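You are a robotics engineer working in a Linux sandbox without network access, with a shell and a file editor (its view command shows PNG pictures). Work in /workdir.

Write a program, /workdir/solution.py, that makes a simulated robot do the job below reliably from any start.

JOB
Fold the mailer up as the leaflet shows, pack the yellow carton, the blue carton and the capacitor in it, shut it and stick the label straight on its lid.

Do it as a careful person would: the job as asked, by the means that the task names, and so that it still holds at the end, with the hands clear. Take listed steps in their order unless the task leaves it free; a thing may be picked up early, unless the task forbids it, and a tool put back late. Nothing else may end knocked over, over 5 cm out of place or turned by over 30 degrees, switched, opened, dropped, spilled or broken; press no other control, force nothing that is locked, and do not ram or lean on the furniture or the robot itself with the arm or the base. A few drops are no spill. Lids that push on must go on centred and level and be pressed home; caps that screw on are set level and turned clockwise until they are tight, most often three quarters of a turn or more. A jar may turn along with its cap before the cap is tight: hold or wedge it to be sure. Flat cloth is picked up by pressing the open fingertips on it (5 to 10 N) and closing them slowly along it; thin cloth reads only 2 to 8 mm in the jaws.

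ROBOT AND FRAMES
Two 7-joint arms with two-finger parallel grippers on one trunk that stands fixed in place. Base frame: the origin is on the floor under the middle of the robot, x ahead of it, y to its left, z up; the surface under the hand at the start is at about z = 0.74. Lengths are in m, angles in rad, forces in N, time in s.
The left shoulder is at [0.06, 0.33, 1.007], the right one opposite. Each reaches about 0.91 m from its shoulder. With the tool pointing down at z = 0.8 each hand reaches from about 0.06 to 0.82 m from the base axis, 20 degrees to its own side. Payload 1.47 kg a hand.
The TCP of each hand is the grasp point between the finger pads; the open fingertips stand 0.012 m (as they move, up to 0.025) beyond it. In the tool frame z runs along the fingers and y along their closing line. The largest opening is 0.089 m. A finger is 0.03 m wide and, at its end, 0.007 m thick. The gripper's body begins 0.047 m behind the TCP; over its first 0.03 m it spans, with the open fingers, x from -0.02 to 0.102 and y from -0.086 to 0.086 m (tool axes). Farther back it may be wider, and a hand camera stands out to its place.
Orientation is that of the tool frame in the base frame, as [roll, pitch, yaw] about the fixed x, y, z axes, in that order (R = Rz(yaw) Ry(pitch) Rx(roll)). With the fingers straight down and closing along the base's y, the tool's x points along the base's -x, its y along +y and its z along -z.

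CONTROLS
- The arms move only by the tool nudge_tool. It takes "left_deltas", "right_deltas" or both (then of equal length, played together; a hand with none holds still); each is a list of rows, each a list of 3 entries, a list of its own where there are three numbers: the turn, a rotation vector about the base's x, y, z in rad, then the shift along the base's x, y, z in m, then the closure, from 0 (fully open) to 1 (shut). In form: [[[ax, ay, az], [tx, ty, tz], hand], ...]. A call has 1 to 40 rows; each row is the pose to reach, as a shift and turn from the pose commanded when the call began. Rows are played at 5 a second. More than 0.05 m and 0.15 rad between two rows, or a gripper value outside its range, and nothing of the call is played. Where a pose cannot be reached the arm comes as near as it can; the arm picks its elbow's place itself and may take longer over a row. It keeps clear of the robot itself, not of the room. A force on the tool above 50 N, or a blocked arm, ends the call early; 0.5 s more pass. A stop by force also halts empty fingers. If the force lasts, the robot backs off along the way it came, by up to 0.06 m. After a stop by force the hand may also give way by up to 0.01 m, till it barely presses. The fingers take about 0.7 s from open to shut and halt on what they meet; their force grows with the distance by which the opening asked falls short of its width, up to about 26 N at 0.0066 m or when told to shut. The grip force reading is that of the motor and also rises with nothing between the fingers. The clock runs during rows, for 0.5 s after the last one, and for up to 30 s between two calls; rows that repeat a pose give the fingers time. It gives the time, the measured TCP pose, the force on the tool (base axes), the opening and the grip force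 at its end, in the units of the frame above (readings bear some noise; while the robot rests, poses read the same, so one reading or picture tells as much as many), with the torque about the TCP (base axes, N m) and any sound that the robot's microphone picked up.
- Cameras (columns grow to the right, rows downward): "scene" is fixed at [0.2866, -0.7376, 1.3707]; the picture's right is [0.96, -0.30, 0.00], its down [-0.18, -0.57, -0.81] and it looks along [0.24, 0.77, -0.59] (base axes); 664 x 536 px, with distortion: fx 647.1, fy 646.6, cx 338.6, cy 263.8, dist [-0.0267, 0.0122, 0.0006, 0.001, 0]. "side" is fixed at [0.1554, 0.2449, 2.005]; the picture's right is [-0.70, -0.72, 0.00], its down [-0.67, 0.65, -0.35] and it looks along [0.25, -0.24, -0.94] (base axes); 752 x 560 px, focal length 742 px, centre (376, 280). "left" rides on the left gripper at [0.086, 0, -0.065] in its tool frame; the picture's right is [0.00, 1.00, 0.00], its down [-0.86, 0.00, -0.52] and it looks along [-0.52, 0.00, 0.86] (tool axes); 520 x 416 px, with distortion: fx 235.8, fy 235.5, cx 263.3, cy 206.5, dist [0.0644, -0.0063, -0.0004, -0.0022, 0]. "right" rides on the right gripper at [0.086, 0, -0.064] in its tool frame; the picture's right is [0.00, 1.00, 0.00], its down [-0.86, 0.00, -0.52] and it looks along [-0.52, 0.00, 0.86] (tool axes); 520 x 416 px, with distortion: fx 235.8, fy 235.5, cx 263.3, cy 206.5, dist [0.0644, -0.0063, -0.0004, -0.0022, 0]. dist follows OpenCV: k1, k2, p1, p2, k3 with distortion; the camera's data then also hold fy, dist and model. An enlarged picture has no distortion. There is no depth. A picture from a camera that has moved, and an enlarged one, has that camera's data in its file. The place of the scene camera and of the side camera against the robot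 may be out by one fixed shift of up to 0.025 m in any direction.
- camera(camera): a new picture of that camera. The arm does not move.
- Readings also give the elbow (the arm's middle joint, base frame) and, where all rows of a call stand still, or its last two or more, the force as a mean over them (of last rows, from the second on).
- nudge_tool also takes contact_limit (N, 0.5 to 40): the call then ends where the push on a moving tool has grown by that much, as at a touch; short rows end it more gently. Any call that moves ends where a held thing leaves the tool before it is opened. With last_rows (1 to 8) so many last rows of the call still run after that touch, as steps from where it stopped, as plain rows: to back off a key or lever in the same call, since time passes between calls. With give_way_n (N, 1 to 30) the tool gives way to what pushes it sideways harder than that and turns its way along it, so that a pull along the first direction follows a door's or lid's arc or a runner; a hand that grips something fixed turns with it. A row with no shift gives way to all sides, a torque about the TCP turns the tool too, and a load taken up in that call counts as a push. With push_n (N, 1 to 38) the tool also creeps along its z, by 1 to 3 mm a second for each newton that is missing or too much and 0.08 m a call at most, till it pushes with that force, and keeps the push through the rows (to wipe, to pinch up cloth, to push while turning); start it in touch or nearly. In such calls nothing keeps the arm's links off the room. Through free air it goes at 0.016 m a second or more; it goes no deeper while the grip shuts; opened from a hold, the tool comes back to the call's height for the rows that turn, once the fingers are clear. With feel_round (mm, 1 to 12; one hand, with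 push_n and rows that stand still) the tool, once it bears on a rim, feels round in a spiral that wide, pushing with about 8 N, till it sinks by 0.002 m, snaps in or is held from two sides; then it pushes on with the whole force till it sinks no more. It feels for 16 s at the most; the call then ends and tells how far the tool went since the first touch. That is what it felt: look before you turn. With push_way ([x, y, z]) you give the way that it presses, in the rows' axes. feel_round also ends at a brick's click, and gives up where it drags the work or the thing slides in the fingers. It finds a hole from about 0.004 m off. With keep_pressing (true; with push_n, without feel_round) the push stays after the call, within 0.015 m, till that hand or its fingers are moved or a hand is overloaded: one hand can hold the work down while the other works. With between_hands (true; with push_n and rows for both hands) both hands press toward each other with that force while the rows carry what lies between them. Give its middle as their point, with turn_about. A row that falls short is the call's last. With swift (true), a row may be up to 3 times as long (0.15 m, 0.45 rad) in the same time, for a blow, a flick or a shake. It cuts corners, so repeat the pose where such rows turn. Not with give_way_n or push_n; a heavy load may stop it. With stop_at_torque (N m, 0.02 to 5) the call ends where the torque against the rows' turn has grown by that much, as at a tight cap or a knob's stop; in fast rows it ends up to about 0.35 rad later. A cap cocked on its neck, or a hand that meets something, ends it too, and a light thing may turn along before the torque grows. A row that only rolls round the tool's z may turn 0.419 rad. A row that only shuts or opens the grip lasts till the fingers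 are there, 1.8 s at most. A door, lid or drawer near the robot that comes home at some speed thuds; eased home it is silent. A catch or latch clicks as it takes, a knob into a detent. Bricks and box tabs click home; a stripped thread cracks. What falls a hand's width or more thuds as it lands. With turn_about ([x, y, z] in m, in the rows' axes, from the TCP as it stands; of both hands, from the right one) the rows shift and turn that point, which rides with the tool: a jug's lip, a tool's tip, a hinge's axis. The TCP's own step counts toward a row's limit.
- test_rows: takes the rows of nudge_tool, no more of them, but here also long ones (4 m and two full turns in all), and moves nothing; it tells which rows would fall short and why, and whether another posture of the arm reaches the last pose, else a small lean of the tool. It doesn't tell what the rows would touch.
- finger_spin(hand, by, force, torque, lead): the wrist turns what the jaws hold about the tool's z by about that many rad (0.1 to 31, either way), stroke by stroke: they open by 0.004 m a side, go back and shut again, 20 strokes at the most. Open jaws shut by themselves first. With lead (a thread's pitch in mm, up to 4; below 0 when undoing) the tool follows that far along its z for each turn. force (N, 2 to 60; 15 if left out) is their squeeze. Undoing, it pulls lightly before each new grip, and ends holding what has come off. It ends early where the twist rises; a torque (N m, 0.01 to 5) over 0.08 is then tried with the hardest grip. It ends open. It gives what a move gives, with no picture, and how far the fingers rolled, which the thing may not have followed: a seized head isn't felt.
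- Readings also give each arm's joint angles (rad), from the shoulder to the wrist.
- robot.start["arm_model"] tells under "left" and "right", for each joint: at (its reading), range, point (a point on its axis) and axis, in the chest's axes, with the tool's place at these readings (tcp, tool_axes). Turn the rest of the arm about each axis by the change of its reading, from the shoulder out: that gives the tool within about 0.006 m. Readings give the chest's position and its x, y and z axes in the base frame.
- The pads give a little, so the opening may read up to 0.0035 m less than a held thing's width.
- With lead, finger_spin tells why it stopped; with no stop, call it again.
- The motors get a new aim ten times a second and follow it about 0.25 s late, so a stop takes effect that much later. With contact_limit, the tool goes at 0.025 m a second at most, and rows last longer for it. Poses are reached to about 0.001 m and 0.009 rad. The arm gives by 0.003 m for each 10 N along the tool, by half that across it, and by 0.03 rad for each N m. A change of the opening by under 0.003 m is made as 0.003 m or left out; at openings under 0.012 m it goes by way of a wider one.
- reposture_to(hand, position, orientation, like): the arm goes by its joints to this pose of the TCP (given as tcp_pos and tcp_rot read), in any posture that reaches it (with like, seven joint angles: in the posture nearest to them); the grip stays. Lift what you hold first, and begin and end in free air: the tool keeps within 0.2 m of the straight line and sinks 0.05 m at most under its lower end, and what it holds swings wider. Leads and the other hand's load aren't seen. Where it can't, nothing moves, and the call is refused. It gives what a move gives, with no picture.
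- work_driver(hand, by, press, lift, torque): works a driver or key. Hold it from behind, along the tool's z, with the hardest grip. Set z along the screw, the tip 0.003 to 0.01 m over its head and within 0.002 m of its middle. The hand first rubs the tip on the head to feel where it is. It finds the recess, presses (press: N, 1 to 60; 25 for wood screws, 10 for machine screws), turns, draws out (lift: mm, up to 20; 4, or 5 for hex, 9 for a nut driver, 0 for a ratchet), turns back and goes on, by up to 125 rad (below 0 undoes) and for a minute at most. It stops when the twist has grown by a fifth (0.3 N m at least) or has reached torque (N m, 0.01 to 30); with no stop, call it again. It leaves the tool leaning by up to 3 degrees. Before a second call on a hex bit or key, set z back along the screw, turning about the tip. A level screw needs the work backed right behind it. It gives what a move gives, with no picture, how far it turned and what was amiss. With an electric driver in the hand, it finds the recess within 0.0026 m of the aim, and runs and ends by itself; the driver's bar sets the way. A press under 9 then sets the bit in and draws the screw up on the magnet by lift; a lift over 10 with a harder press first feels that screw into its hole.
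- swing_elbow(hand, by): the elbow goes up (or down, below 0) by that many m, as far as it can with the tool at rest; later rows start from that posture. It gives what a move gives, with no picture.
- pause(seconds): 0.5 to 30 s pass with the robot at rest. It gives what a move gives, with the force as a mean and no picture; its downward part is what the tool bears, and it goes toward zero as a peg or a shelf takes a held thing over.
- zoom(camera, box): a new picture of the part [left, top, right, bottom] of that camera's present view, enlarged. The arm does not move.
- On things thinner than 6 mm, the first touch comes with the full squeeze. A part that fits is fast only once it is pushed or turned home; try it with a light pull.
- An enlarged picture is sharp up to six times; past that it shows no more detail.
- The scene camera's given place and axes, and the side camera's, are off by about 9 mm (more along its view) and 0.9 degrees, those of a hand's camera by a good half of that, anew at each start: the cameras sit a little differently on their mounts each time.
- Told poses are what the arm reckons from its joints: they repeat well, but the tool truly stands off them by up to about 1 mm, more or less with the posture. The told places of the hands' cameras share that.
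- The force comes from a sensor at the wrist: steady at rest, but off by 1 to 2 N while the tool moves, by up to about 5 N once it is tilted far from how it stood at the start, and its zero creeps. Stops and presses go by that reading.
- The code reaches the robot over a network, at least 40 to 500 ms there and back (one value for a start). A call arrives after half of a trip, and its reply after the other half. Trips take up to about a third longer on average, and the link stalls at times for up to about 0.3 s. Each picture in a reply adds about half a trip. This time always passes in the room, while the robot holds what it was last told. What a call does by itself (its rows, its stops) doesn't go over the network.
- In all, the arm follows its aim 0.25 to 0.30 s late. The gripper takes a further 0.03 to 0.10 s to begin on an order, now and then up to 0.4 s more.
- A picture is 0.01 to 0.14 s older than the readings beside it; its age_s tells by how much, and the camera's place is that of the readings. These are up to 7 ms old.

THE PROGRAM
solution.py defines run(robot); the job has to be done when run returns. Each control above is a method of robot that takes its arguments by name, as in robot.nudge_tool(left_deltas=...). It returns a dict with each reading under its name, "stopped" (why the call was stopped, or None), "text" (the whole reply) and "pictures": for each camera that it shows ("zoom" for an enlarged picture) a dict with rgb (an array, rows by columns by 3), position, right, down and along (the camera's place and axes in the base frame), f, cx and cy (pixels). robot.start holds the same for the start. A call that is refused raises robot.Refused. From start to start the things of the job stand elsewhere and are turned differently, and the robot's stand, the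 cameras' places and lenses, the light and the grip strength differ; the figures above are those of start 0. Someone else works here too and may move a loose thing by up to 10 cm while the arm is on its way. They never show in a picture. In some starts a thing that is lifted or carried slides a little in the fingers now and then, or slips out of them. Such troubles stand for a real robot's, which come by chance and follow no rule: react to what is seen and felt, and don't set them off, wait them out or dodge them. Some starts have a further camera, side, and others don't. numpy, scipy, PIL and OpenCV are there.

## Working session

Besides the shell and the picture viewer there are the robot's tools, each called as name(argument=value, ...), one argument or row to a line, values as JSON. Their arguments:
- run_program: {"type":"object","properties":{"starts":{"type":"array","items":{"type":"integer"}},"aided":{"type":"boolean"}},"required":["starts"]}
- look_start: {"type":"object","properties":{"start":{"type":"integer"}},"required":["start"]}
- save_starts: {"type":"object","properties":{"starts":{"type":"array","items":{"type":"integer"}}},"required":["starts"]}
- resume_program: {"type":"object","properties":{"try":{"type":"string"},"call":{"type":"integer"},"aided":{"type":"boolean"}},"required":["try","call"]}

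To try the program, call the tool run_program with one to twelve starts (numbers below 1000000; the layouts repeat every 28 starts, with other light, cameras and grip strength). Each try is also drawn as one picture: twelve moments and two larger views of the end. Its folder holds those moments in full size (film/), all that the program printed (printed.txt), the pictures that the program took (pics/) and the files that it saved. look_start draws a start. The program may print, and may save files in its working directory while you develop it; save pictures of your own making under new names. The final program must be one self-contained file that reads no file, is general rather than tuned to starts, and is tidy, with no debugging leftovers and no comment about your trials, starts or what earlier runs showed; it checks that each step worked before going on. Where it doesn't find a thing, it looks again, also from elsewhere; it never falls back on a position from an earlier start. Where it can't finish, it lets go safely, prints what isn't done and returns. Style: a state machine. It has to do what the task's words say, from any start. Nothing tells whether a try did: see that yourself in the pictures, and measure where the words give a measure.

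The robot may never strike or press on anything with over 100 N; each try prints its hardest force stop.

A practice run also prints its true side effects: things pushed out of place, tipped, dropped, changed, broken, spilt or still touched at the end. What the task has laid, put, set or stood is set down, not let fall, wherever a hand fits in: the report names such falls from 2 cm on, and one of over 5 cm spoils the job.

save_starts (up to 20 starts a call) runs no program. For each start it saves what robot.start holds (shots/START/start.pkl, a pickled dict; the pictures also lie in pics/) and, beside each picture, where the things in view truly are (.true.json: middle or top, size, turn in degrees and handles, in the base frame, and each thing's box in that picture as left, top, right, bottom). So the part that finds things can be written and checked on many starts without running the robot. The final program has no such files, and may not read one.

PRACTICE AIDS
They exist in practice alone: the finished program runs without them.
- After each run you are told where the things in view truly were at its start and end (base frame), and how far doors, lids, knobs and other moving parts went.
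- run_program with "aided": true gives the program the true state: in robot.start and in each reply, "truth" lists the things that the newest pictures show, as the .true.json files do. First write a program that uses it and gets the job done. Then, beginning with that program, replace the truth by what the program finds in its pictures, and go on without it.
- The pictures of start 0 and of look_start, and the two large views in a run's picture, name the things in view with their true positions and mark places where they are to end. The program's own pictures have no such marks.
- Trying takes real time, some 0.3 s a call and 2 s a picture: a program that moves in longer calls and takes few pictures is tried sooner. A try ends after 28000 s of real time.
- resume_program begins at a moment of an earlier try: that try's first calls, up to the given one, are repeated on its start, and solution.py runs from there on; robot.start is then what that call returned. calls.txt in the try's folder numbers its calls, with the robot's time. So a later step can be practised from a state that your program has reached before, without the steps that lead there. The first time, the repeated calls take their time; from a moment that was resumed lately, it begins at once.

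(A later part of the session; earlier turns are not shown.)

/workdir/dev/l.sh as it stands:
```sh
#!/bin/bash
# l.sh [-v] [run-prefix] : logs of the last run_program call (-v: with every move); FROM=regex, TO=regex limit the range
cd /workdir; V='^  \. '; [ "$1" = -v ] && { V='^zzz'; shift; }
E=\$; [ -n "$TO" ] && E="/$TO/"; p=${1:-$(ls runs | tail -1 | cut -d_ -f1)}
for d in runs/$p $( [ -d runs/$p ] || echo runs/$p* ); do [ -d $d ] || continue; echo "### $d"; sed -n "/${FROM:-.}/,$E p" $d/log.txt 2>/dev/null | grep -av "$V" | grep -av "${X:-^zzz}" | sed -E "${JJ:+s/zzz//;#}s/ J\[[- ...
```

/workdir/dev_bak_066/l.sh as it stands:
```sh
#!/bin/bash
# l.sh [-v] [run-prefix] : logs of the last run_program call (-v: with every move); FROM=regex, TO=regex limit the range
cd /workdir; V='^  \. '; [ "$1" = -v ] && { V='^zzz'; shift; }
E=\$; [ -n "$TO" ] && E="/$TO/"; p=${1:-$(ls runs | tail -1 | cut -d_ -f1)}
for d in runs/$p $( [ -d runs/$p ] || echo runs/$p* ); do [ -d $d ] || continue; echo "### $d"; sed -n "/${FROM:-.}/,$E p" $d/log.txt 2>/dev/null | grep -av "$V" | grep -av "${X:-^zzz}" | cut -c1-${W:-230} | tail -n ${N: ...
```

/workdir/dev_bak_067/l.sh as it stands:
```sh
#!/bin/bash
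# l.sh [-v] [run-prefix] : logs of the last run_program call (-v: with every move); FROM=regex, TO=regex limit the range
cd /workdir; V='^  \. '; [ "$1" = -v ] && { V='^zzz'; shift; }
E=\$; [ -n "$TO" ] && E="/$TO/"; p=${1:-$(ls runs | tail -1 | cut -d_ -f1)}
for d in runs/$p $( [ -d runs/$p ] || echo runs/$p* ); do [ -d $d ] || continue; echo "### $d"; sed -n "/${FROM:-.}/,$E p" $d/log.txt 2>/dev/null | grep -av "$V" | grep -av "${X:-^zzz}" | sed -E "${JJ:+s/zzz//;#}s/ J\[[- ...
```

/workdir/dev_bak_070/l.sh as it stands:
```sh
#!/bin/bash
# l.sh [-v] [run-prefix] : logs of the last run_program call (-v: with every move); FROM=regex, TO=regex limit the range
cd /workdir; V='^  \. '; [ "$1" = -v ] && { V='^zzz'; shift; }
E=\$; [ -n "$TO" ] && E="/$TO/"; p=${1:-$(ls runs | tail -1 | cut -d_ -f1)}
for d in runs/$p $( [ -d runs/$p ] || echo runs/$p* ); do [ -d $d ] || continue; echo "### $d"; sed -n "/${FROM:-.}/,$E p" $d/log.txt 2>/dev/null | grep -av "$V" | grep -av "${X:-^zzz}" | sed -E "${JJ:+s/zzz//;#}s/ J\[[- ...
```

```bash
cd /workdir && diff dev_bak_070/folds.py dev/folds.py; grep -a '== align' runs/07[01]*/log.txt runs/067*/log.txt | sed -E 's/call.*place//' ; FROM='== right ears' TO='== left ears' JJ=1 dev/l.sh -v 071_start10 | cut -c1-250
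```

```text
49c49
<     reach, lean = 2 * HALF_V + back_off, np.interp(box.frame.origin[0], [350, 440], [32, 45])
---
>     reach, lean = 2 * HALF_V + back_off, np.interp(box.frame.origin[0], [420, 480], [31, 45])
runs/070_start1/log.txt:== align  [508,0,-90] edge 432.00
runs/070_start12/log.txt:== align  [528,150,-75] edge 332.00
runs/070_start12/log.txt:== align  [528,150,-75] edge 332.00
runs/070_start13/log.txt:== align  [412,70,-90] edge 336.00
runs/070_start2/log.txt:== align  [476,70,-87] edge 384.00
runs/070_start21/log.txt:== align  [348,60,-81] edge 184.00
runs/070_start4/log.txt:== align  [464,-30,-96] edge 332.00
runs/070_start7/log.txt:== align  [516,60,-84] edge 432.00
runs/070_start7/log.txt:== align  [516,60,-84] edge 432.00
runs/070_start9/log.txt:== align  [568,70,-84] edge 484.00
runs/071_start1/log.txt:== align  [508,0,-90] edge 432.00
runs/071_start10/log.txt:== align  [512,-30,-93] edge 436.00
runs/071_start11/log.txt:== align  [516,210,-81] edge 432.00
runs/071_start13/log.txt:== align  [412,70,-90] edge 336.00
runs/071_start14/log.txt:== align  [524,180,-78] edge 432.00
runs/071_start14/log.txt:== align  [524,180,-78] edge 432.00
runs/071_start15/log.txt:== align  [476,0,-90] edge 384.00
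runs/071_start15/log.txt:== align  [476,0,-90] edge 384.00
runs/071_start18/log.txt:== align  [524,160,-75] edge 384.00
runs/071_start21/log.txt:== align  [348,60,-81] edge 184.00
runs/071_start21/log.txt:== align  [348,60,-81] edge 184.00
runs/071_start5/log.txt:== align  [512,0,-90] edge 436.00
runs/071_start6/log.txt:== align  [488,70,-81] edge 332.00
runs/071_start6/log.txt:== align  [488,70,-81] edge 332.00
runs/071_start8/log.txt:== align  [468,-30,-96] edge 384.00
runs/071_start9/log.txt:== align  [568,70,-84] edge 484.00
runs/067_start1/log.txt:== align  [508,0,-90] edge 432.00
runs/067_start12/log.txt:== align  [528,150,-75] edge 332.00
runs/067_start12/log.txt:== align  [528,150,-75] edge 332.00
runs/067_start13/log.txt:== align  [412,70,-90] edge 336.00
runs/067_start2/log.txt:== align  [476,70,-87] edge 384.00
runs/067_start21/log.txt:== align  [348,60,-81] edge 184.00
runs/067_start21/log.txt:== align  [348,60,-81] edge 184.00
runs/067_start21/log.txt:== align  [348,60,-81] edge 184.00
runs/067_start3/log.txt:== align  [516,-20,-93] edge 384.00
runs/067_start9/log.txt:== align  [568,70,-84] edge 484.00
runs/067_start9/log.txt:== align  [568,70,-84] edge 484.00
runs/067_start9/log.txt:== align  [568,70,-84] edge 484.00
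### runs/071_start10
== right ears call 120 t326 real499 J [44,-9,-18,124,12,47,107] [16,-16,4,131,17,48,104]
  . 121 t332 hold_wall l [-44.7,-52.5,35.4] [0.1,-0.1,-0.3] g40.2 J[44,19,-11,126,43,30,84] r [230.6,-92.2,260] [0,-0.2,0.3] g0.0 J[12,-21,0,129,0,73,105] | 
  . 122 t334 hold_wall l [-44.5,-52.4,35.1] [0.1,-0.3,-0.6] g2.7 J[44,19,-11,126,43,30,84] | F=88 B=83 
  . 123 t336 bear l [-44.4,-52.1,34.3] [0.8,-1.9,12] g2.7 J[44,19,-11,126,43,29,84] | 
  . 124 t341 view_from l [-44.3,-52.3,34.1] [1.3,-2,11.8] g2.7 J[43,19,-10,126,44,29,83] r [55.4,-23.1,276.4] [-0,0.2,-0.1] g0.0 J[62,-5,-38,113,13,62,-130] | 
  look 125 r sup 1.00 err [-1.3,-0.1,0.7] moved [-1.8,0.9,1.1]
  . 126 t344 rest l [-43.7,-52.2,34] [0.6,-1.6,11.3] g2.7 J[43,19,-10,126,44,29,83] r [230.9,-98.2,259.9] [-0.5,0.1,0.3] g0.0 J[52,-27,-34,129,-15,75,-123] | 
  . repo 127 r 1 [52,-27,-34,129,-15,75,-123] [78,-39,-51,127,-30,81,-122] 1.5s
  . 128 t350 swing_flap l [-44.1,-51.9,33.8] [-0.3,-1.4,11.7] g3.1 J[43,19,-10,127,44,29,83] r [110.4,85.9,8.2] [-0.1,0.2,0.4] g0.0 J[131,-67,-115,109,-37,37,-153] | Rw=2 B=85 
  . 129 t353 swing_flap l [-46.2,-51,33.3] [-1.6,-0.4,11.6] g3.1 J[43,19,-11,127,44,28,83] r [62.4,21.7,17.7] [0.5,-0.5,0.1] g0.0 J[153,-34,-134,128,-55,15,-115] | Rbe=135 B=76 Rw=14 M [-2.8,3,0.3] 
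  . 131 t362 swing_flap l [-46,-51,33.2] [-1.2,0.2,10.7] g3.1 J[43,19,-10,127,45,28,82] r [174.2,2.5,116.4] [-0.2,-0.1,0.2] g0.0 J[99,-52,-93,134,-35,37,-151] | M [-1.8,2,0.3] 
  . 132 t367 swing_flap l [-45.8,-51,32.9] [-1.4,-0.9,11.4] g2.7 J[43,19,-10,127,45,28,82] r [105.2,-83.6,11.7] [-0,0.3,0.3] g0.0 J[126,-35,-113,143,-36,22,-137] | Rbe=79 M [-0.8,2.1,0.3] 
  . 133 t370 swing_flap l [-45.5,-50.8,32.7] [-1.8,-1.4,13.5] g3.1 J[43,19,-10,127,45,28,82] r [63.2,-18.4,14.9] [1,0.9,0] g0.0 J[145,-39,-122,126,-37,31,-132] | Rfe=147 M [-0.8,2.1,0.3] 
  . 135 t379 swing_flap l [-45.1,-50.8,32.2] [-1.7,-0.6,11.7] g2.7 J[43,19,-10,127,45,28,82] r [171.7,-54.6,113.6] [-0.1,0.1,-0.1] g0.0 J[95,-38,-85,139,-26,43,-149] | Rfe=86 M [-0.8,2,-0.7] 
  . 136 t384 view_from l [-45.1,-51,31.9] [-1,-0.4,12.6] g2.7 J[43,20,-10,127,45,28,82] r [101.8,-32.7,259.4] [-0.1,-0.1,0.1] g0.0 J[27,-15,-7,130,13,47,106] | M [-0.8,2,-0.7] 
  look 137 r sup 0.98 err [-0.8,0.5,0.2] Rfe=56/86 Rbe=75/79 moved [-1.6,2.6,-0.5]
== left ears call 137 t384 real632 J [43,20,-10,127,45,28,82] [27,-15,-7,130,13,47,106]
18:08:48
```

```bash
cd /workdir && FROM='== crease' JJ=1 N=60 W=330 dev/l.sh -v 071_start9; cat dev/kin.py dev/offline.py dev/margins.py dev/ops.py
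```

```text
### runs/071_start9
!! lid: left hand out of reach, approached as far as the arm can: row 25 (row 25: the arm is stretched; short by 0.01 m and 0.017 rad)
  . 135 t316 back_out l [-176.5,214.1,145.5] [-0.1,-1,0.4] g0.0 J[-11,73,8,24,37,84,-101] r [43.7,-9.1,6.4] [-1.5,0.5,24.8] g0.0 J[24,38,9,103,13,28,106] | 
  . 136 t318 rise l [-184.5,140.3,241.2] [-0.3,-0.6,0.2] g0.0 J[-19,40,13,68,37,77,-107] r [43.7,-9.1,6.3] [-1.2,0.1,25.4] g0.0 J[24,38,9,103,13,28,106] | 
  . 137 t321 rest l [-220.2,-111.2,260.8] [-0,-0.1,0.3] g0.0 J[-9,-14,13,122,3,72,-86] r [43.7,-9.1,6.3] [-0.9,-0.1,25.7] g0.0 J[24,38,9,103,13,28,106] | 
  . 138 t322 ease r [43.8,-9.1,6.7] [-1,0.9,6.8] g0.0 J[25,38,9,102,13,30,107] | 
  . 139 t324 back_out r [56.6,-15.1,45.4] [0.2,-0,-0.1] g0.0 J[23,32,8,104,13,34,106] | M [1.3,1.9,0.4] 
  . 140 t326 rise r [56.7,-14.5,235.6] [0.1,-0.3,0] g0.0 J[24,19,7,91,11,60,112] | M [1.3,1.9,0.4] 
  . 141 t328 rest r [239.2,-79,254.7] [-0.1,-0.2,0] g0.0 J[18,1,1,108,0,72,106] | M [1.3,1.9,0.4] 
== lid call 141 t328 real467 J [-9,-14,13,122,3,72,-86] [18,1,1,108,0,72,106]
  . 142 t331 view_from l [-130.1,-22,251.5] [-0.1,-0.2,0.7] g0.0 J[-23,-7,31,121,24,51,91] r [139.5,-3,246.3] [0.1,-0.3,0.1] g0.0 J[18,8,3,106,18,51,96] | M [1.3,1.9,0.4] 
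  look 144 lr sup 0.77 err [-0.1,-1.3,-0.5] F=34/26 B=-1/13 Lfe=18/0 Rfe=7/1 moved [1.2,0.6,-0.1]
  * 145 t336 pin l [-221.1,-111.8,260.5] [0.2,-0.1,0.6] g0.0 J[-30,-16,31,122,9,73,94] r [42.9,-8.9,7.1] [-0.1,-0.1,0.2] g0.0 J[25,38,8,101,12,31,109] | stopped in row 18 (right hand): the force on the tool passed its limit at 50 N (the readings are from after the stop)
!! lid: stopped in row 18 (right hand): the force on the tool passed its limit at 50 N (the readings are from after the stop); the commanded pose is now the measured one
  . 146 t338 rest l [-221.5,-113.4,259.5] [0.2,0.1,0.4] g0.0 J[-30,-17,31,122,9,72,94] | 
  . 147 t339 back_out r [55.2,-11.4,50.1] [0.2,-0.2,-0.1] g0.0 J[24,32,8,103,13,35,109] | 
  . 148 t341 rise r [54.5,-11.3,239.6] [0,0,0.1] g0.0 J[24,19,7,90,10,61,114] | 
  . 149 t343 rest r [237.4,-76.2,259.2] [-0,-0.1,0] g0.0 J[19,1,1,107,0,73,108] | 
== lid call 149 t343 real484 J [-30,-17,31,122,9,72,94] [19,1,1,107,0,73,108]
  . 150 t345 view_from l [-130.6,-23.5,250.4] [0.1,-0.2,0.8] g0.0 J[-25,-7,32,122,24,51,91] r [139.1,-0.5,250.8] [0,0.1,0.6] g0.0 J[19,8,3,105,18,51,96] | 
  look 152 lr sup 0.55 err [-1.4,-0.5,-0.4] moved [-0.4,-1.2,0.1]
  . 153 t350 pin l [-221.6,-111.8,259.8] [-0,-0.2,0.5] g0.0 J[-28,-17,30,122,9,72,94] r [42.2,-4.8,8.1] [-0.2,-0.2,0] g0.0 J[25,38,8,101,12,31,109] | 
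  . 154 t353 bear r [41.8,-4.4,6.1] [0.8,-2.6,25.8] g0.0 J[25,38,8,102,12,28,109] | 
  . 155 t356 view_from l [-131,-23.9,250.6] [-0.1,-0.5,0.6] g0.0 J[-24,-8,31,122,24,50,90] r [41.8,-4.4,6.1] [0.7,-2.3,26] g0.0 J[25,38,8,102,12,28,109] | 
  look 156 l sup 0.98 err [-0.8,-1.5,-0.4] B=13/13 moved [-0.4,-0,-0.1]
  * 157 t362 raise_lid l [-147.1,218.7,110.9] [-0.3,-0.6,0.2] g0.0 J[-10,77,16,24,29,80,-100] r [42.1,-4.2,6.1] [0.4,-2.1,25.6] g0.0 J[25,38,8,102,12,28,109] | M [0.8,1.5,0.4] left hand : row 25 (row 25: the arm is stretched; short by 0.008 m and 0.017 rad)
!! lid: left hand out of reach, approached as far as the arm can: row 25 (row 25: the arm is stretched; short by 0.008 m and 0.017 rad)
  . 158 t364 back_out l [-177.7,213.6,144.8] [-0.3,-0.6,0.4] g0.0 J[-14,78,27,18,18,85,-98] r [42.1,-4.2,6.1] [1,-2.3,26.2] g0.0 J[25,38,8,102,12,28,109] | M [0.8,1.5,0.4] 
  . 159 t366 rise l [-186.3,140,240.9] [-0.3,-0.9,0.4] g0.0 J[-28,42,29,69,27,73,-103] r [42.1,-4.1,6.1] [0.7,-2.2,26] g0.0 J[25,38,8,102,12,28,109] | M [0.8,1.5,0.4] 
  . 160 t369 rest l [-219.9,-109.8,261.2] [0.1,-0.2,0.6] g0.0 J[-26,-16,28,122,8,72,-90] r [42.1,-4.1,6.1] [0.5,-2.5,26.2] g0.0 J[25,38,8,102,12,28,109] | M [0.8,1.5,0.4] 
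  . 161 t370 ease r [42.1,-4,6.5] [0.9,-1.5,6.1] g0.0 J[25,39,8,101,12,30,109] | M [0.8,1.5,0.4] 
  . 162 t372 back_out r [54.6,-8.3,46.2] [0.1,-0.5,0.2] g0.0 J[24,33,8,103,13,34,109] | M [0.8,1.5,0.4] 
  . 163 t374 rise r [54.5,-8,236.7] [0.2,-0.2,0.1] g0.0 J[25,20,6,90,10,60,114] | M [0.8,2.5,0.4] 
  . 164 t376 rest r [238.5,-76.6,256] [-0,-0.2,0.1] g0.0 J[19,1,0,107,0,72,108] | M [0.8,2.5,0.4] 
== lid call 164 t376 real530 J [-26,-16,28,122,8,72,-90] [19,1,0,107,0,72,108]
  . 165 t380 view_from l [-129.3,-20.9,251.9] [-0.1,-0.2,0.5] g0.0 J[-57,-13,61,120,33,55,85] r [139.4,-2.1,247.7] [0.1,-0.4,0.2] g0.0 J[19,8,3,106,18,51,96] | M [0.8,2.5,0.4] 
  look 167 lr sup 0.75 err [0.1,-1.3,-0.3] F=34/26 B=-1/13 Lfe=18/0 moved [0.9,1.2,0.1]
  . 168 t384 pin l [-221.2,-110.6,260.9] [0.2,-0.2,0.4] g0.0 J[-58,-25,54,121,21,76,83] r [41.4,-5.3,6.9] [-0.3,0.6,2.7] g0.0 J[25,39,8,101,13,31,109] | 
  . 169 t388 bear r [41.5,-5.4,6.3] [-0.1,-1.9,25.5] g0.0 J[25,38,8,102,13,29,108] | 
  . 170 t390 view_from l [-129.9,-21.3,252] [-0.3,-0.4,0.7] g0.0 J[-58,-13,63,120,33,55,84] r [41.5,-5.3,6.3] [0,-1.9,25.8] g0.0 J[25,38,8,102,13,29,108] | 
  look 171 l sup 0.98 err [-2.4,-1.3,-0.4] Rfe=-4/1 B=12/13 moved [-1.5,-2,-0.1]
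  * 172 t397 raise_lid l [-146.2,220.4,111.8] [-0.4,-0.8,0.2] g0.0 J[-11,81,31,17,14,81,-96] r [43,-3.3,6.3] [-0.2,-1.7,25.6] g0.0 J[25,38,8,102,13,29,108] | M [2.4,1.3,0.4] left hand : row 25 (row 25: the arm is stretched; short by 0.009 m and 0.017 rad)
!! lid: left hand out of reach, approached as far as the arm can: row 25 (row 25: the arm is stretched; short by 0.009 m and 0.017 rad)
  . 173 t398 back_out l [-177.6,215.9,144.5] [-0.1,-0.6,0.4] g0.0 J[-16,76,33,23,12,82,-97] r [43,-3.1,6.3] [-0,-1.7,25.8] g0.0 J[25,38,8,102,13,29,108] | M [2.4,1.3,0.4] 
  . 174 t400 rise l [-186.3,142.3,241.1] [-0.3,-0.9,0.7] g0.0 J[-29,42,30,69,26,73,-102] r [43,-3.1,6.3] [-0.1,-1.8,25.9] g0.0 J[25,38,8,102,13,28,108] | M [2.4,1.3,0.4] 
  . 175 t402 rest l [-220.1,-110,260.6] [-0.2,0,0.7] g0.0 J[-27,-16,29,122,8,72,-90] r [43,-3.1,6.3] [0.1,-1.9,26.6] g0.0 J[25,38,8,102,13,28,108] | M [2.4,1.3,0.4] 
  . 176 t404 ease r [43.1,-2.8,6.8] [1,-1.3,6.7] g0.0 J[26,39,7,101,13,31,109] | M [2.4,1.3,0.4] 
  . 177 t405 back_out r [56.2,-7,45.6] [0.1,-0.2,0] g0.0 J[25,33,7,103,13,35,109] | M [2.4,1.3,0.4] 
  . 178 t407 rise r [55.6,-6.9,236.5] [0,0.2,0.1] g0.0 J[25,20,6,90,11,61,114] | M [2.4,1.3,0.4] 
  . 179 t409 rest r [239.5,-76.3,256.2] [-0.1,-0.2,0] g0.0 J[20,0,-0,108,0,72,108] | M [2.4,1.3,0.4] 
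== lid call 179 t409 real574 J [-27,-16,29,122,8,72,-90] [20,0,-0,108,0,72,108]
  . 180 t413 view_from l [-130.1,-21.9,251.4] [-0.4,-0.4,0.4] g0.0 J[-60,-15,64,120,36,56,83] r [139.7,-2.1,247.4] [0.1,-0.1,0.4] g0.0 J[20,8,2,106,18,51,96] | M [2.4,1.3,0.4] 
  look 182 lr sup 0.96 err [-0.6,-1.1,-0.2] B=12/13 moved [1.8,0.1,0.2]
  . 183 t418 pin l [-222.4,-109.4,260.3] [0.1,-0.2,0.5] g0.0 J[-61,-27,56,121,23,77,82] r [42.3,-5.5,6.8] [0.2,-0.6,4.1] g0.0 J[26,38,7,101,13,30,109] | 
  . 184 t421 bear r [42.3,-5.4,6.4] [-0.9,-1.7,25.4] g0.0 J[26,38,8,103,14,28,108] | 
  . 185 t423 view_from l [-130.5,-22.6,251.4] [-0.4,0,0.8] g0.0 J[-62,-16,65,120,36,56,82] r [42.3,-5.4,6.4] [-0.8,-1.8,26.8] g0.0 J[26,38,8,103,14,28,108] | 
  look 186 l sup 0.97 err [-1.9,-1.7,-0.3] F=31/26 B=12/13 moved [-1.3,-0.6,-0.1]
  * 187 t429 raise_lid l [-145.4,222.1,112.1] [-0.4,-0.6,1] g0.0 J[-12,80,31,21,15,80,-98] r [43.6,-4.8,6.4] [-0.6,-2.2,27.2] g0.0 J[26,38,8,103,14,28,108] | M [1.9,1.7,0.3] left hand : row 25 (row 25: the arm is stretched; short by 0.006 m and 0.017 rad)
  * 188 t431 raise_lid l [-140,223.3,99.7] [-0.4,-0.5,0.5] g0.0 J[-14,80,37,24,9,77,-97] r [43.6,-4.7,6.4] [-0.7,-1.5,26.4] g0.0 J[26,38,8,103,14,28,108] | M [1.9,1.7,0.3] left hand : row 1 (row 1: the arm is stretched; short by 0.021 m and 0.0 rad)
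!! lid: left hand out of reach, approached as far as the arm can: row 1 (row 1: the arm is stretched; short by 0.021 m and 0.0 rad)
== end call 188 t431 real610
18:08:48
import numpy as np, pickle
from scipy.spatial.transform import Rotation as Rot
def rv(v):
    v=np.asarray(v,float); a=np.linalg.norm(v)
    if a<1e-12: return np.eye(3)
    k=v/a; K=np.array([[0,-k[2],k[1]],[k[2],0,-k[0]],[-k[1],k[0],0]])
    return np.eye(3)+np.sin(a)*K+(1-np.cos(a))*K@K
def logR(R): return Rot.from_matrix(R).as_rotvec()
class Kin:
    def __init__(s,m,chest=(0,0,1.007)):
        s.q0=np.array(m['at']); s.lim=np.array(m['range']); s.P=np.array(m['point'])+chest
        s.A=np.array(m['axis']); s.A/=np.linalg.norm(s.A,axis=1)[:,None]
        s.tcp=np.array(m['tcp'])+chest; s.R0=Rot.from_matrix(np.array(m['tool_axes']).T).as_matrix()
    def fk(s,q):
        R=np.eye(3); t=np.zeros(3); P=[];A=[]
        for i in range(7):
            P.append(R@s.P[i]+t); A.append(R@s.A[i])
            Q=rv(s.A[i]*(q[i]-s.q0[i])); t=t+R@(s.P[i]-Q@s.P[i]); R=R@Q
        return R@s.tcp+t,R@s.R0,np.array(P),np.array(A)
    def ik(s,p,R,q,n=60,qn=None):
        q=np.array(q,float)
        for k in range(n):
            pp,RR,P,A=s.fk(q)
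            e=np.r_[p-pp,0.3*logR(R@RR.T)]
            if np.linalg.norm(e)<1e-4 and (qn is None or k>15): return q,True
            J=np.vstack([np.cross(A,pp-P).T,0.3*A.T])
            Jp=J.T@np.linalg.inv(J@J.T+1e-4*np.eye(6))
            d=Jp@e
            if qn is not None and k<n-10: d+=0.2*(np.eye(7)-Jp@J)@(qn-q)
            m=np.abs(d).max()
            if m>0.3: d*=0.3/m
            q=np.clip(q+d,s.lim[:,0],s.lim[:,1])
        return q,np.linalg.norm(e)<1e-3
if __name__=='__main__':
    d=pickle.load(open('shots/0/start.pkl','rb'))
    for h in ('left','right'):
        K=Kin(d['arm_model'][h]); p,R,P,A=K.fk(np.zeros(7)); print(h,p.round(4),R.round(2),P.round(4),A.round(2),sep='\n')
import sys,pickle,time
sys.path.insert(0,'/workdir')
import os; os.chdir('/tmp')
exec(''.join(open('/workdir/dev/%s.py'%f).read() for f in ('motion','model','vision','plan','folds','job')))
def views_of(raws):
    out=[]
    for shot,jpg,hand,poses,err in raws:
        shot=dict(shot); shot['rgb']=cv2.imdecode(jpg,1)
        out.append(View(shot,hand,{h:Pose(**p) for h,p in poses.items()},err))
    return out
if __name__=='__main__':
    D=pickle.load(open('/workdir/runs/057_start0/d0233_mailer.pkl','rb'))
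    V=views_of(D['views']); t=time.time()
    m,fit=fit_mailer(V,Mailer(Frame(*D['frame']),D['angles']),30.,D['creases'])
    print(frame_values(m.frame),D['T']['mailer']['centre'],D['T']['mailer']['yaw'],fit.support,m.angles['lid'],time.time()-t)
    S=pickle.load(open('/workdir/runs/057_start0/state_capacitor_215.pkl','rb'))
    tb=Table.__new__(Table); vars(tb).update(S['table']); M=Mailer(Frame(*S['mailer'][0]),S['mailer'][1])
    tall=distance_to(cells_of([s[:, :2] for s in M.solids() if s[:, 2].max() > TABLE_Z + 40], (0, 0, 0)))
    it=Item(Frame(*S['items']['capacitor'][0]),S['items']['capacitor'][1])
    c,p,ok=tb.grasp('left',it,[],tall,True); print(c,M.frame.local(p.at),p.spin-M.frame.yaw,p.lean,ok)
    t=time.time(); W=tb.carry_way('left',p,M.frame.pose((-175,-15,30),-90),tall); print(time.time()-t)
    for w in W: print(M.frame.local(w.at).round(),round(w.spin-M.frame.yaw),lookup(tall,spread(np.r_[w.at[:2],w.spin],hand_outline(10,30))).min().round())
exec(open('/workdir/dev/offline.py').read().split("if __name__")[0])
sys.path.insert(0,'/workdir/dev'); from kin import *
d=pickle.load(open('/workdir/shots/0/start.pkl','rb')); K={h:Kin(d['arm_model'][h]) for h in HANDS}
def joints(hand,pose,side=0.):
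    """IK with the upper arm kept in the vertical plane (j3=0), wrist j6>0, j7 unlimited"""
    k=K[hand]; s=-SIDES[hand]; p,R=pose.tcp/1000,pose.axes
    hd=heading(hand,pose.at); best=None
    for j5 in (0,-60,60):
        q=np.radians([0,0,0,120,j5,50,0.]); q[0]=np.radians(hd*J1[hand][0]+J1[hand][1]); q[6]=np.radians(s*(pose.spin-hd))
        for it in range(40):
            pp,RR,P,A=k.fk(q); e=np.r_[p-pp,0.3*logR(R@RR.T)]
            if np.linalg.norm(e)<2e-4: break
            J=np.vstack([np.cross(A,pp-P).T,0.3*A.T]); J[:,2]=0
            dq=J.T@np.linalg.solve(J@J.T+1e-5*np.eye(6),e); q+=dq*min(1,0.3/np.abs(dq).max())
        else: continue
        q=np.degrees(q)
        if best is None or abs(q[4])<abs(best[4]): best=q
    return best
J1={'left':(1,0),'right':(-1,0)}
def ops(F):
    b=Mailer(F); up=b.folded({'front':88,'back':88}); O={}
    exec(open('/workdir/dev/ops.py').read(),{**globals(),'b':b,'up':up,'O':O,'F':F}); return O
if __name__=='__main__':
    if len(sys.argv)<2: print(np.degrees(K['left'].lim).round().tolist())
    places=[(490,0,-90),(400,0,-90),(570,0,-90),(490,100,-80),(490,0,-100),(490,0,-80)]
    print(' '*16,*['%-22s'%str(p) for p in places]); T={}
    for p in places:
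        for n,(h,poses) in ops(Frame(*p)).items():
            if len(sys.argv)>1 and not re.search(sys.argv[1],n): continue
            Q=[joints(h,x) for x in poses]; Q=np.array([q for q in Q if q is not None]); miss=len(poses)-len(Q)
            T.setdefault(n,[]).append('%4.0f j6 %3.0f j5 %3.0f%s   '%(np.abs(Q[:,6]).max(),Q[:,5].min(),np.abs(Q[:,4]).max(),'!' if miss else ' ') if len(Q) else 'none'.ljust(22))
    for n,r in T.items(): print('%-16s'%n,*r)
O['pin back']='right',[pin_pose(b,18,85,AWAY,(28,0))]
O['pin base']='right',[base_pin_pose(b)]
O['pin panel']='right',[pin_pose(b,165,0,AWAY,(15,0))]
O['edge']='left',[edge_pose(b,a,5) for a in (0,45)]
O['ramp']='left',[ramp_pose(b,a,o) for a,o in ((25,35),(12,0),(70,0))]
O['lid L']='left',way_behind_lid(b,'left',8)+[lid_pose(b,'left',a) for a in (45,90,132)]
O['back']='left',[back_pose(b,134,h) for h in (150,100,48)]+[back_pose(b,156,48)]
O['front']='left',[front_pose(b,a) for a in (15,80,150)]
O['rim']='right',[rim_pose(b)]
for h in HANDS:
    s=SIDES[h]; c=h[0].upper()
    O['hold front '+c]=h,[wall_pose(up,h,'front')]
    O['hold side '+c]=h,[wall_pose(up,h,'side')]
    O['ears '+c]=h,[ear_pose(up,h,e,a) for e in ('front','back') for a in (-27,60,148)]
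    O['nudge lid '+c]=h,way_behind_lid(b,h,68)+[lid_pose(b,h,99)]
    O['side '+c]=h,[F.pose((s*245,0,11),INWARD[h],(s*30,-6))]+[side_pose(up,h,a,10) for a in (13,60,85)]+[side_pose(up,h,90,c) for c in (35,50,65,75)]
    O['straddle '+c]=h,[roll_pose(up,h,-15,102),straddle_pose(up,h,82,82,11),straddle_pose(up,h,81,81,67)]
    O['wing '+c]=h,[wing_pose(up,h,a) for a in (-27,60,163)]
O['pack']='left',[F.pose(p,FACING['left'],(0,-10),40) for p in ((-175,-15,35),(-23,-3,11),(23,-3,11))]
O['tuck']='left',[tuck_pose(up,0,a,0) for a in (0,45,90)]
O['vee']='left',[vee_pose(up,*a) for a in ((0,35,40,FULL_GAP),(10,128,36),(70,112,25))]+[shutting_pose(up,90,80)]
```

```bash
cd /workdir && FROM='== crease' JJ=1 N=400 W=330 dev/l.sh -v 071_start13 | head -30; for s in 11 14; do echo; FROM='== crease' TO='== lid' JJ=1 N=400 W=330 dev/l.sh -v 071_start$s | grep -a -B1 '^  \*' | head -6; done; grep -a -m2 'meet' runs/071_start13/printed.txt
```

```text
### runs/071_start13
== crease call 46 t103 real121 J [-24,-42,27,145,40,66,75] [-16,-35,42,138,42,57,95]
  . 47 t110 pin l [-227.7,-83.3,260.2] [-0.1,-0.2,-0.1] g0.0 J[-30,-47,26,142,19,83,76] r [17.7,85.7,7.7] [0.3,0.2,-0.1] g0.0 J[8,35,30,117,24,18,9] | 
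  . 48 t113 bear r [18.7,85.4,3.1] [0.4,-0.9,25.6] g0.0 J[6,36,32,118,25,16,7] | 
  . 49 t117 lift_by_friction l [-30.2,-118.9,8.4] [-0.4,-0.2,0.2] g88.8 J[-58,-24,106,151,46,28,98] r [18.7,85.4,3.1] [0.4,-1.1,25.8] g0.0 J[6,36,32,118,25,16,7] | 
  . 50 t120 lift_by_friction l [-30,-109.4,-4.8] [-0.8,-9.8,2.9] g90.3 J[-67,-26,114,148,50,27,94] r [18.8,85.7,3.1] [0.1,-0.4,25.3] g0.0 J[6,36,32,118,25,16,7] | 
  * 51 t121 lift_by_friction l [-29.8,-112.7,-3.9] [-0.3,-0.5,3] g89.1 J[-65,-25,113,149,50,27,94] r [18.8,85.7,3.1] [0.1,-0.4,25.5] g0.0 J[6,36,32,118,25,16,7] | stopped in row 3 (left hand): the held thing left the tool
  . 52 t123 lift_by_friction l [-29.7,-112.5,-4] [0.3,-0.9,2] g89.1 J[-65,-25,113,149,50,26,94] r [18.8,85.8,3.1] [0.3,-0.5,25.5] g0.0 J[6,36,32,118,25,16,7] | 
  . 53 t130 lift_by_friction l [-30.1,-92.4,8.7] [-0.4,0,0.2] g88.8 J[-38,-50,108,155,92,16,80] r [19,86.9,3.5] [-0.4,1.5,24.7] g0.0 J[6,36,32,118,25,16,7] | B=14 Lout=3 Rout=3 M [0.2,2.7,-0.2] 
  . 54 t132 ease r [18.7,87,4.6] [1.7,-0,3.8] g0.0 J[8,35,30,117,24,18,9] | M [0.2,2.7,-0.2] 
  . 55 t137 start_creases r [39.3,-4.4,11.1] [-0.8,1.3,5.9] g0.0 J[40,19,6,134,25,15,112] | F=9 Lout=0 M [-1.1,6.6,-3.2] 
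  . 56 t140 bear r [39.1,-4,6.3] [-3.5,2,25.4] g0.0 J[39,20,7,134,26,12,110] | F=17 Rout=1 M [-2.2,8.6,-3.2] 
  * 57 t143 start_creases l [-29.8,-108.1,31.2] [-0.4,0,0] g88.8 J[-27,-50,99,159,80,18,91] r [39.2,-4,6.2] [-3.2,1.7,26.2] g0.0 J[39,20,7,134,26,12,110] | F=26 M [-1.2,8.6,-3.2] left hand : row 11 (row 11: the arm would meet the robot's body; short by 0.022 m and 0.0 rad)
!! crease: left hand out of reach, approached as far as the arm can: row 11 (row 11: the arm would meet the robot's body; short by 0.022 m and 0.0 rad)
  * 58 t144 back_out l [-29.8,-108.4,31.3] [-0.3,0,0.2] g88.8 J[-27,-50,99,159,80,18,91] r [39.2,-4,6.2] [-3,1.4,26.5] g0.0 J[39,20,7,134,26,12,110] | M [-1.2,8.6,-3.2] left hand : row 1 (row 1: the arm would meet the robot's body; short by 0.023 m and 0.0 rad)
  * 59 t145 back_out l [-29.8,-108.4,31.3] [-0.3,-0.1,0.1] g88.8 J[-27,-50,99,159,80,18,91] r [39.3,-4.1,6.2] [-3.1,1.5,26.6] g0.0 J[39,20,7,134,26,12,110] | M [-1.2,8.6,-3.2] left hand : row 1 (row 1: the arm would meet the robot's body; short by 0.023 m and 0.0 rad)
  * 60 t147 back_out l [-29.8,-108.4,31.3] [-0.3,0,0.1] g88.8 J[-27,-50,99,159,80,18,91] r [39.3,-4.1,6.2] [-2.9,1.4,26.6] g0.0 J[39,20,7,134,26,12,110] | M [-1.2,8.6,-3.2] left hand : row 1 (row 1: the arm would meet the robot's body; short by 0.023 m and 0.0 rad)
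  . 61 t148 ease r [40.9,-5.6,6.8] [-0.4,1.2,2.3] g0.0 J[39,20,6,134,25,14,111] | M [-0.2,7.7,-3.2] 
  . 62 t150 back_out r [54,-10.3,48.9] [0.4,-0.2,-0.5] g0.0 J[40,11,4,136,22,20,114] | M [-0.2,7.7,-3.2] 
  . 63 t152 rise r [54.2,-10,239] [0.1,-0,-0.1] g0.0 J[39,-8,2,124,12,51,125] | M [-0.1,6.7,-3.2] 
  . 64 t155 rest r [232.4,-86.3,258.2] [0.5,-0.3,-0.1] g0.0 J[34,-31,-1,136,-1,75,123] | M [-0.1,6.7,-3.2] 
== crease call 64 t155 real193 J [-27,-50,99,159,80,18,91] [34,-31,-1,136,-1,75,123]
  * 65 t156 view_from l [-29.8,-68.1,51] [-0.3,0.1,0.2] g78.9 J[-27,-50,99,159,80,18,91] r [232,-86.2,258.2] [0.5,-0.3,-0.2] g0.0 J[34,-31,-1,136,-1,75,123] | M [-0.1,6.7,-3.2] left hand : row 1 (row 1: the arm would meet the robot's body; short by 0.035 m and 0.052 rad)
  * 66 t158 view_from l [-29.8,-67.4,49.7] [-0.2,0,0.3] g74.1 J[-27,-50,99,159,80,18,91] r [232,-86.2,258.2] [0.5,-0.3,-0.1] g0.0 J[34,-31,-1,136,-1,75,123] | M [-0.1,6.7,-3.2] left hand : row 1 (row 1: the arm would meet the robot's body; short by 0.034 m and 0.052 rad)
  * 67 t160 view_from l [-29.8,-66.9,48.9] [-0.2,0.1,0.3] g70.8 J[-27,-50,99,159,80,18,91] r [232,-86.2,258.2] [0.4,-0.2,-0.2] g0.0 J[34,-31,-1,136,-1,75,123] | M [-0.1,6.7,-3.2] left hand : row 1 (row 1: the arm would meet the robot's body; short by 0.034 m and 0.052 rad)
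  * 68 t161 view_from l [-29.8,-66.9,48.9] [-0.2,0.1,0.2] g70.8 J[-27,-50,99,159,80,18,91] r [232,-86.2,258.2] [0.4,-0.3,-0.2] g0.0 J[34,-31,-1,136,-1,75,123] | M [-0.1,6.7,-3.2] left hand : row 1 (row 1: the arm would meet the robot's body; short by 0.034 m and 0.052 rad)
  * 69 t162 view_from l [-29.8,-66.9,48.9] [-0.1,0.2,0.1] g70.8 J[-27,-50,99,159,80,18,91] r [232,-86.2,258.2] [0.5,-0.3,-0.2] g0.0 J[34,-31,-1,136,-1,75,123] | M [-0.1,6.7,-3.2] left hand : row 1 (row 1: the arm would meet the robot's body; short by 0.034 m and 0.052 rad)
  * 70 t163 view_from l [-29.8,-66.9,48.9] [-0.2,0,0.3] g70.8 J[-27,-50,99,159,80,18,91] r [232,-86.2,258.2] [0.4,-0.3,-0.1] g0.0 J[34,-31,-1,136,-1,75,123] | M [-0.1,6.7,-3.2] left hand : row 1 (row 1: the arm would meet the robot's body; short by 0.034 m and 0.052 rad)
  * 71 t164 view_from l [-29.8,-66.9,48.9] [-0.2,-0.1,0.2] g70.8 J[-27,-50,99,159,80,18,91] r [232,-86.2,258.2] [0.4,-0.3,-0.3] g0.0 J[34,-31,-1,136,-1,75,123] | M [-0.1,6.7,-3.2] left hand : row 1 (row 1: the arm would meet the robot's body; short by 0.034 m and 0.052 rad)
  * 72 t165 view_from l [-29.8,-66.9,48.9] [-0.1,0.2,0.2] g70.8 J[-27,-50,99,159,80,18,91] r [232,-86.2,258.2] [0.6,-0.3,-0.2] g0.0 J[34,-31,-1,136,-1,75,123] | M [-0.1,6.7,-3.2] left hand : row 1 (row 1: the arm would meet the robot's body; short by 0.034 m and 0.052 rad)

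  . 116 t262 lift_by_friction l [-30.3,-112.1,-3.8] [0.9,1.5,2.4] g88.9 J[-38,20,47,143,-41,24,141] r [19.3,85.4,2.1] [1.2,-2,25.7] g2.2 J[15,73,45,58,-22,44,34] | M [-2.5,1.6,-0.4] 
  * 117 t270 lift_by_friction l [-30.1,-118.4,26.1] [1.3,-1.1,-0.4] g88.9 J[-73,-37,91,168,-35,-29,163] r [19.4,86.8,1.8] [2.1,-1.7,26.9] g2.2 J[15,74,44,57,-22,44,34] | B=14 Rout=3 Lout=3 M [-2.2,4.5,-0.4] left hand : row 30 (row 30: the arm would meet the robot's body; short by 0.008 m and 0.122 rad)
!! crease: left hand out of reach, approached as far as the arm can: row 30 (row 30: the arm would meet the robot's body; short by 0.008 m and 0.122 rad)
  * 118 t271 back_out l [-30.3,-118.8,27.5] [1.4,-1.3,-0.6] g88.9 J[-72,-37,91,168,-35,-28,163] r [19.4,86.8,1.8] [1.8,-2,27] g2.2 J[15,74,44,57,-22,44,34] | M [-2.2,4.5,-0.4] left hand : row 1 (row 1: the arm would meet the robot's body; short by 0.021 m and 0.0 rad)
  * 119 t272 back_out l [-30.2,-118.8,27.5] [1.3,-1.3,-0.5] g88.9 J[-72,-37,91,168,-35,-28,163] r [19.4,86.8,1.8] [1.8,-1.4,26.8] g2.2 J[15,74,44,57,-22,44,34] | M [-2.2,4.5,-0.4] left hand : row 1 (row 1: the arm would meet the robot's body; short by 0.023 m and 0.0 rad)
  * 120 t273 back_out l [-30.2,-118.8,27.5] [1.2,-1.4,-0.4] g88.9 J[-72,-37,91,168,-35,-28,163] r [19.4,86.8,1.8] [1.7,-1.6,27] g2.2 J[15,74,44,57,-22,44,34] | M [-2.2,4.5,-0.4] left hand : row 1 (row 1: the arm would meet the robot's body; short by 0.023 m and 0.0 rad)

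  . 71 t147 start_creases l [-30.8,-109.1,107.3] [-0.5,0.5,0] g88.8 J[-39,-51,90,159,76,10,87] r [40.2,-4.4,6.3] [-1,0.6,26.2] g0.0 J[22,46,24,94,-10,31,122] | F=25 M [-4.8,7,-2.2] 
  * 72 t148 view_from l [-29.4,-74.4,135.9] [-0.8,0.7,0.1] g77.6 J[-39,-51,90,159,76,10,88] r [40.2,-4.4,6.3] [-0.9,0.3,26.2] g0.0 J[22,46,24,94,-10,31,122] | M [-4.8,7,-2.2] left hand : row 1 (row 1: the arm would meet the robot's body; short by 0.032 m and 0.105 rad)
  * 73 t150 view_from l [-47.3,-75.7,145.7] [-0.7,0.6,0.3] g71.6 J[-41,-91,83,159,91,53,80] r [40.2,-4.4,6.3] [-0.9,0.6,26.3] g0.0 J[22,46,24,94,-10,31,123] | M [-4.8,7,-2.2] left hand : row 1 (row 1: the arm would meet the robot's body; short by 0.011 m and 0.035 rad)
  * 74 t152 view_from l [-47.6,-74.8,145.4] [-0.6,0.5,0] g68.8 J[-41,-91,83,159,91,53,80] r [40.2,-4.4,6.3] [-0.8,0.6,26.4] g0.0 J[22,46,24,94,-10,31,123] | M [-4.8,7,-2.2] left hand : row 1 (row 1: the arm would meet the robot's body; short by 0.021 m and 0.07 rad)
  * 75 t152 view_from l [-47.6,-74.8,145.4] [-0.7,0.4,0.1] g68.8 J[-41,-91,83,159,91,53,80] r [40.2,-4.4,6.3] [-0.8,0.7,26.3] g0.0 J[22,46,24,94,-10,31,123] | M [-4.8,7,-2.2] left hand : row 1 (row 1: the arm would meet the robot's body; short by 0.021 m and 0.07 rad)
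  * 76 t153 view_from l [-47.6,-74.8,145.4] [-0.7,0.5,0.1] g68.8 J[-41,-91,83,159,91,53,80] r [40.2,-4.4,6.3] [-1.1,0.5,26.4] g0.0 J[22,46,24,94,-10,31,123] | M [-4.8,7,-2.2] left hand : row 1 (row 1: the arm would meet the robot's body; short by 0.021 m and 0.07 rad)
crease: left hand out of reach, approached as far as the arm can: row 11 (row 11: the arm would meet the robot
crease: left hand out of reach, approached as far as the arm can: row 1 (row 1: the arm would meet the robot's
```

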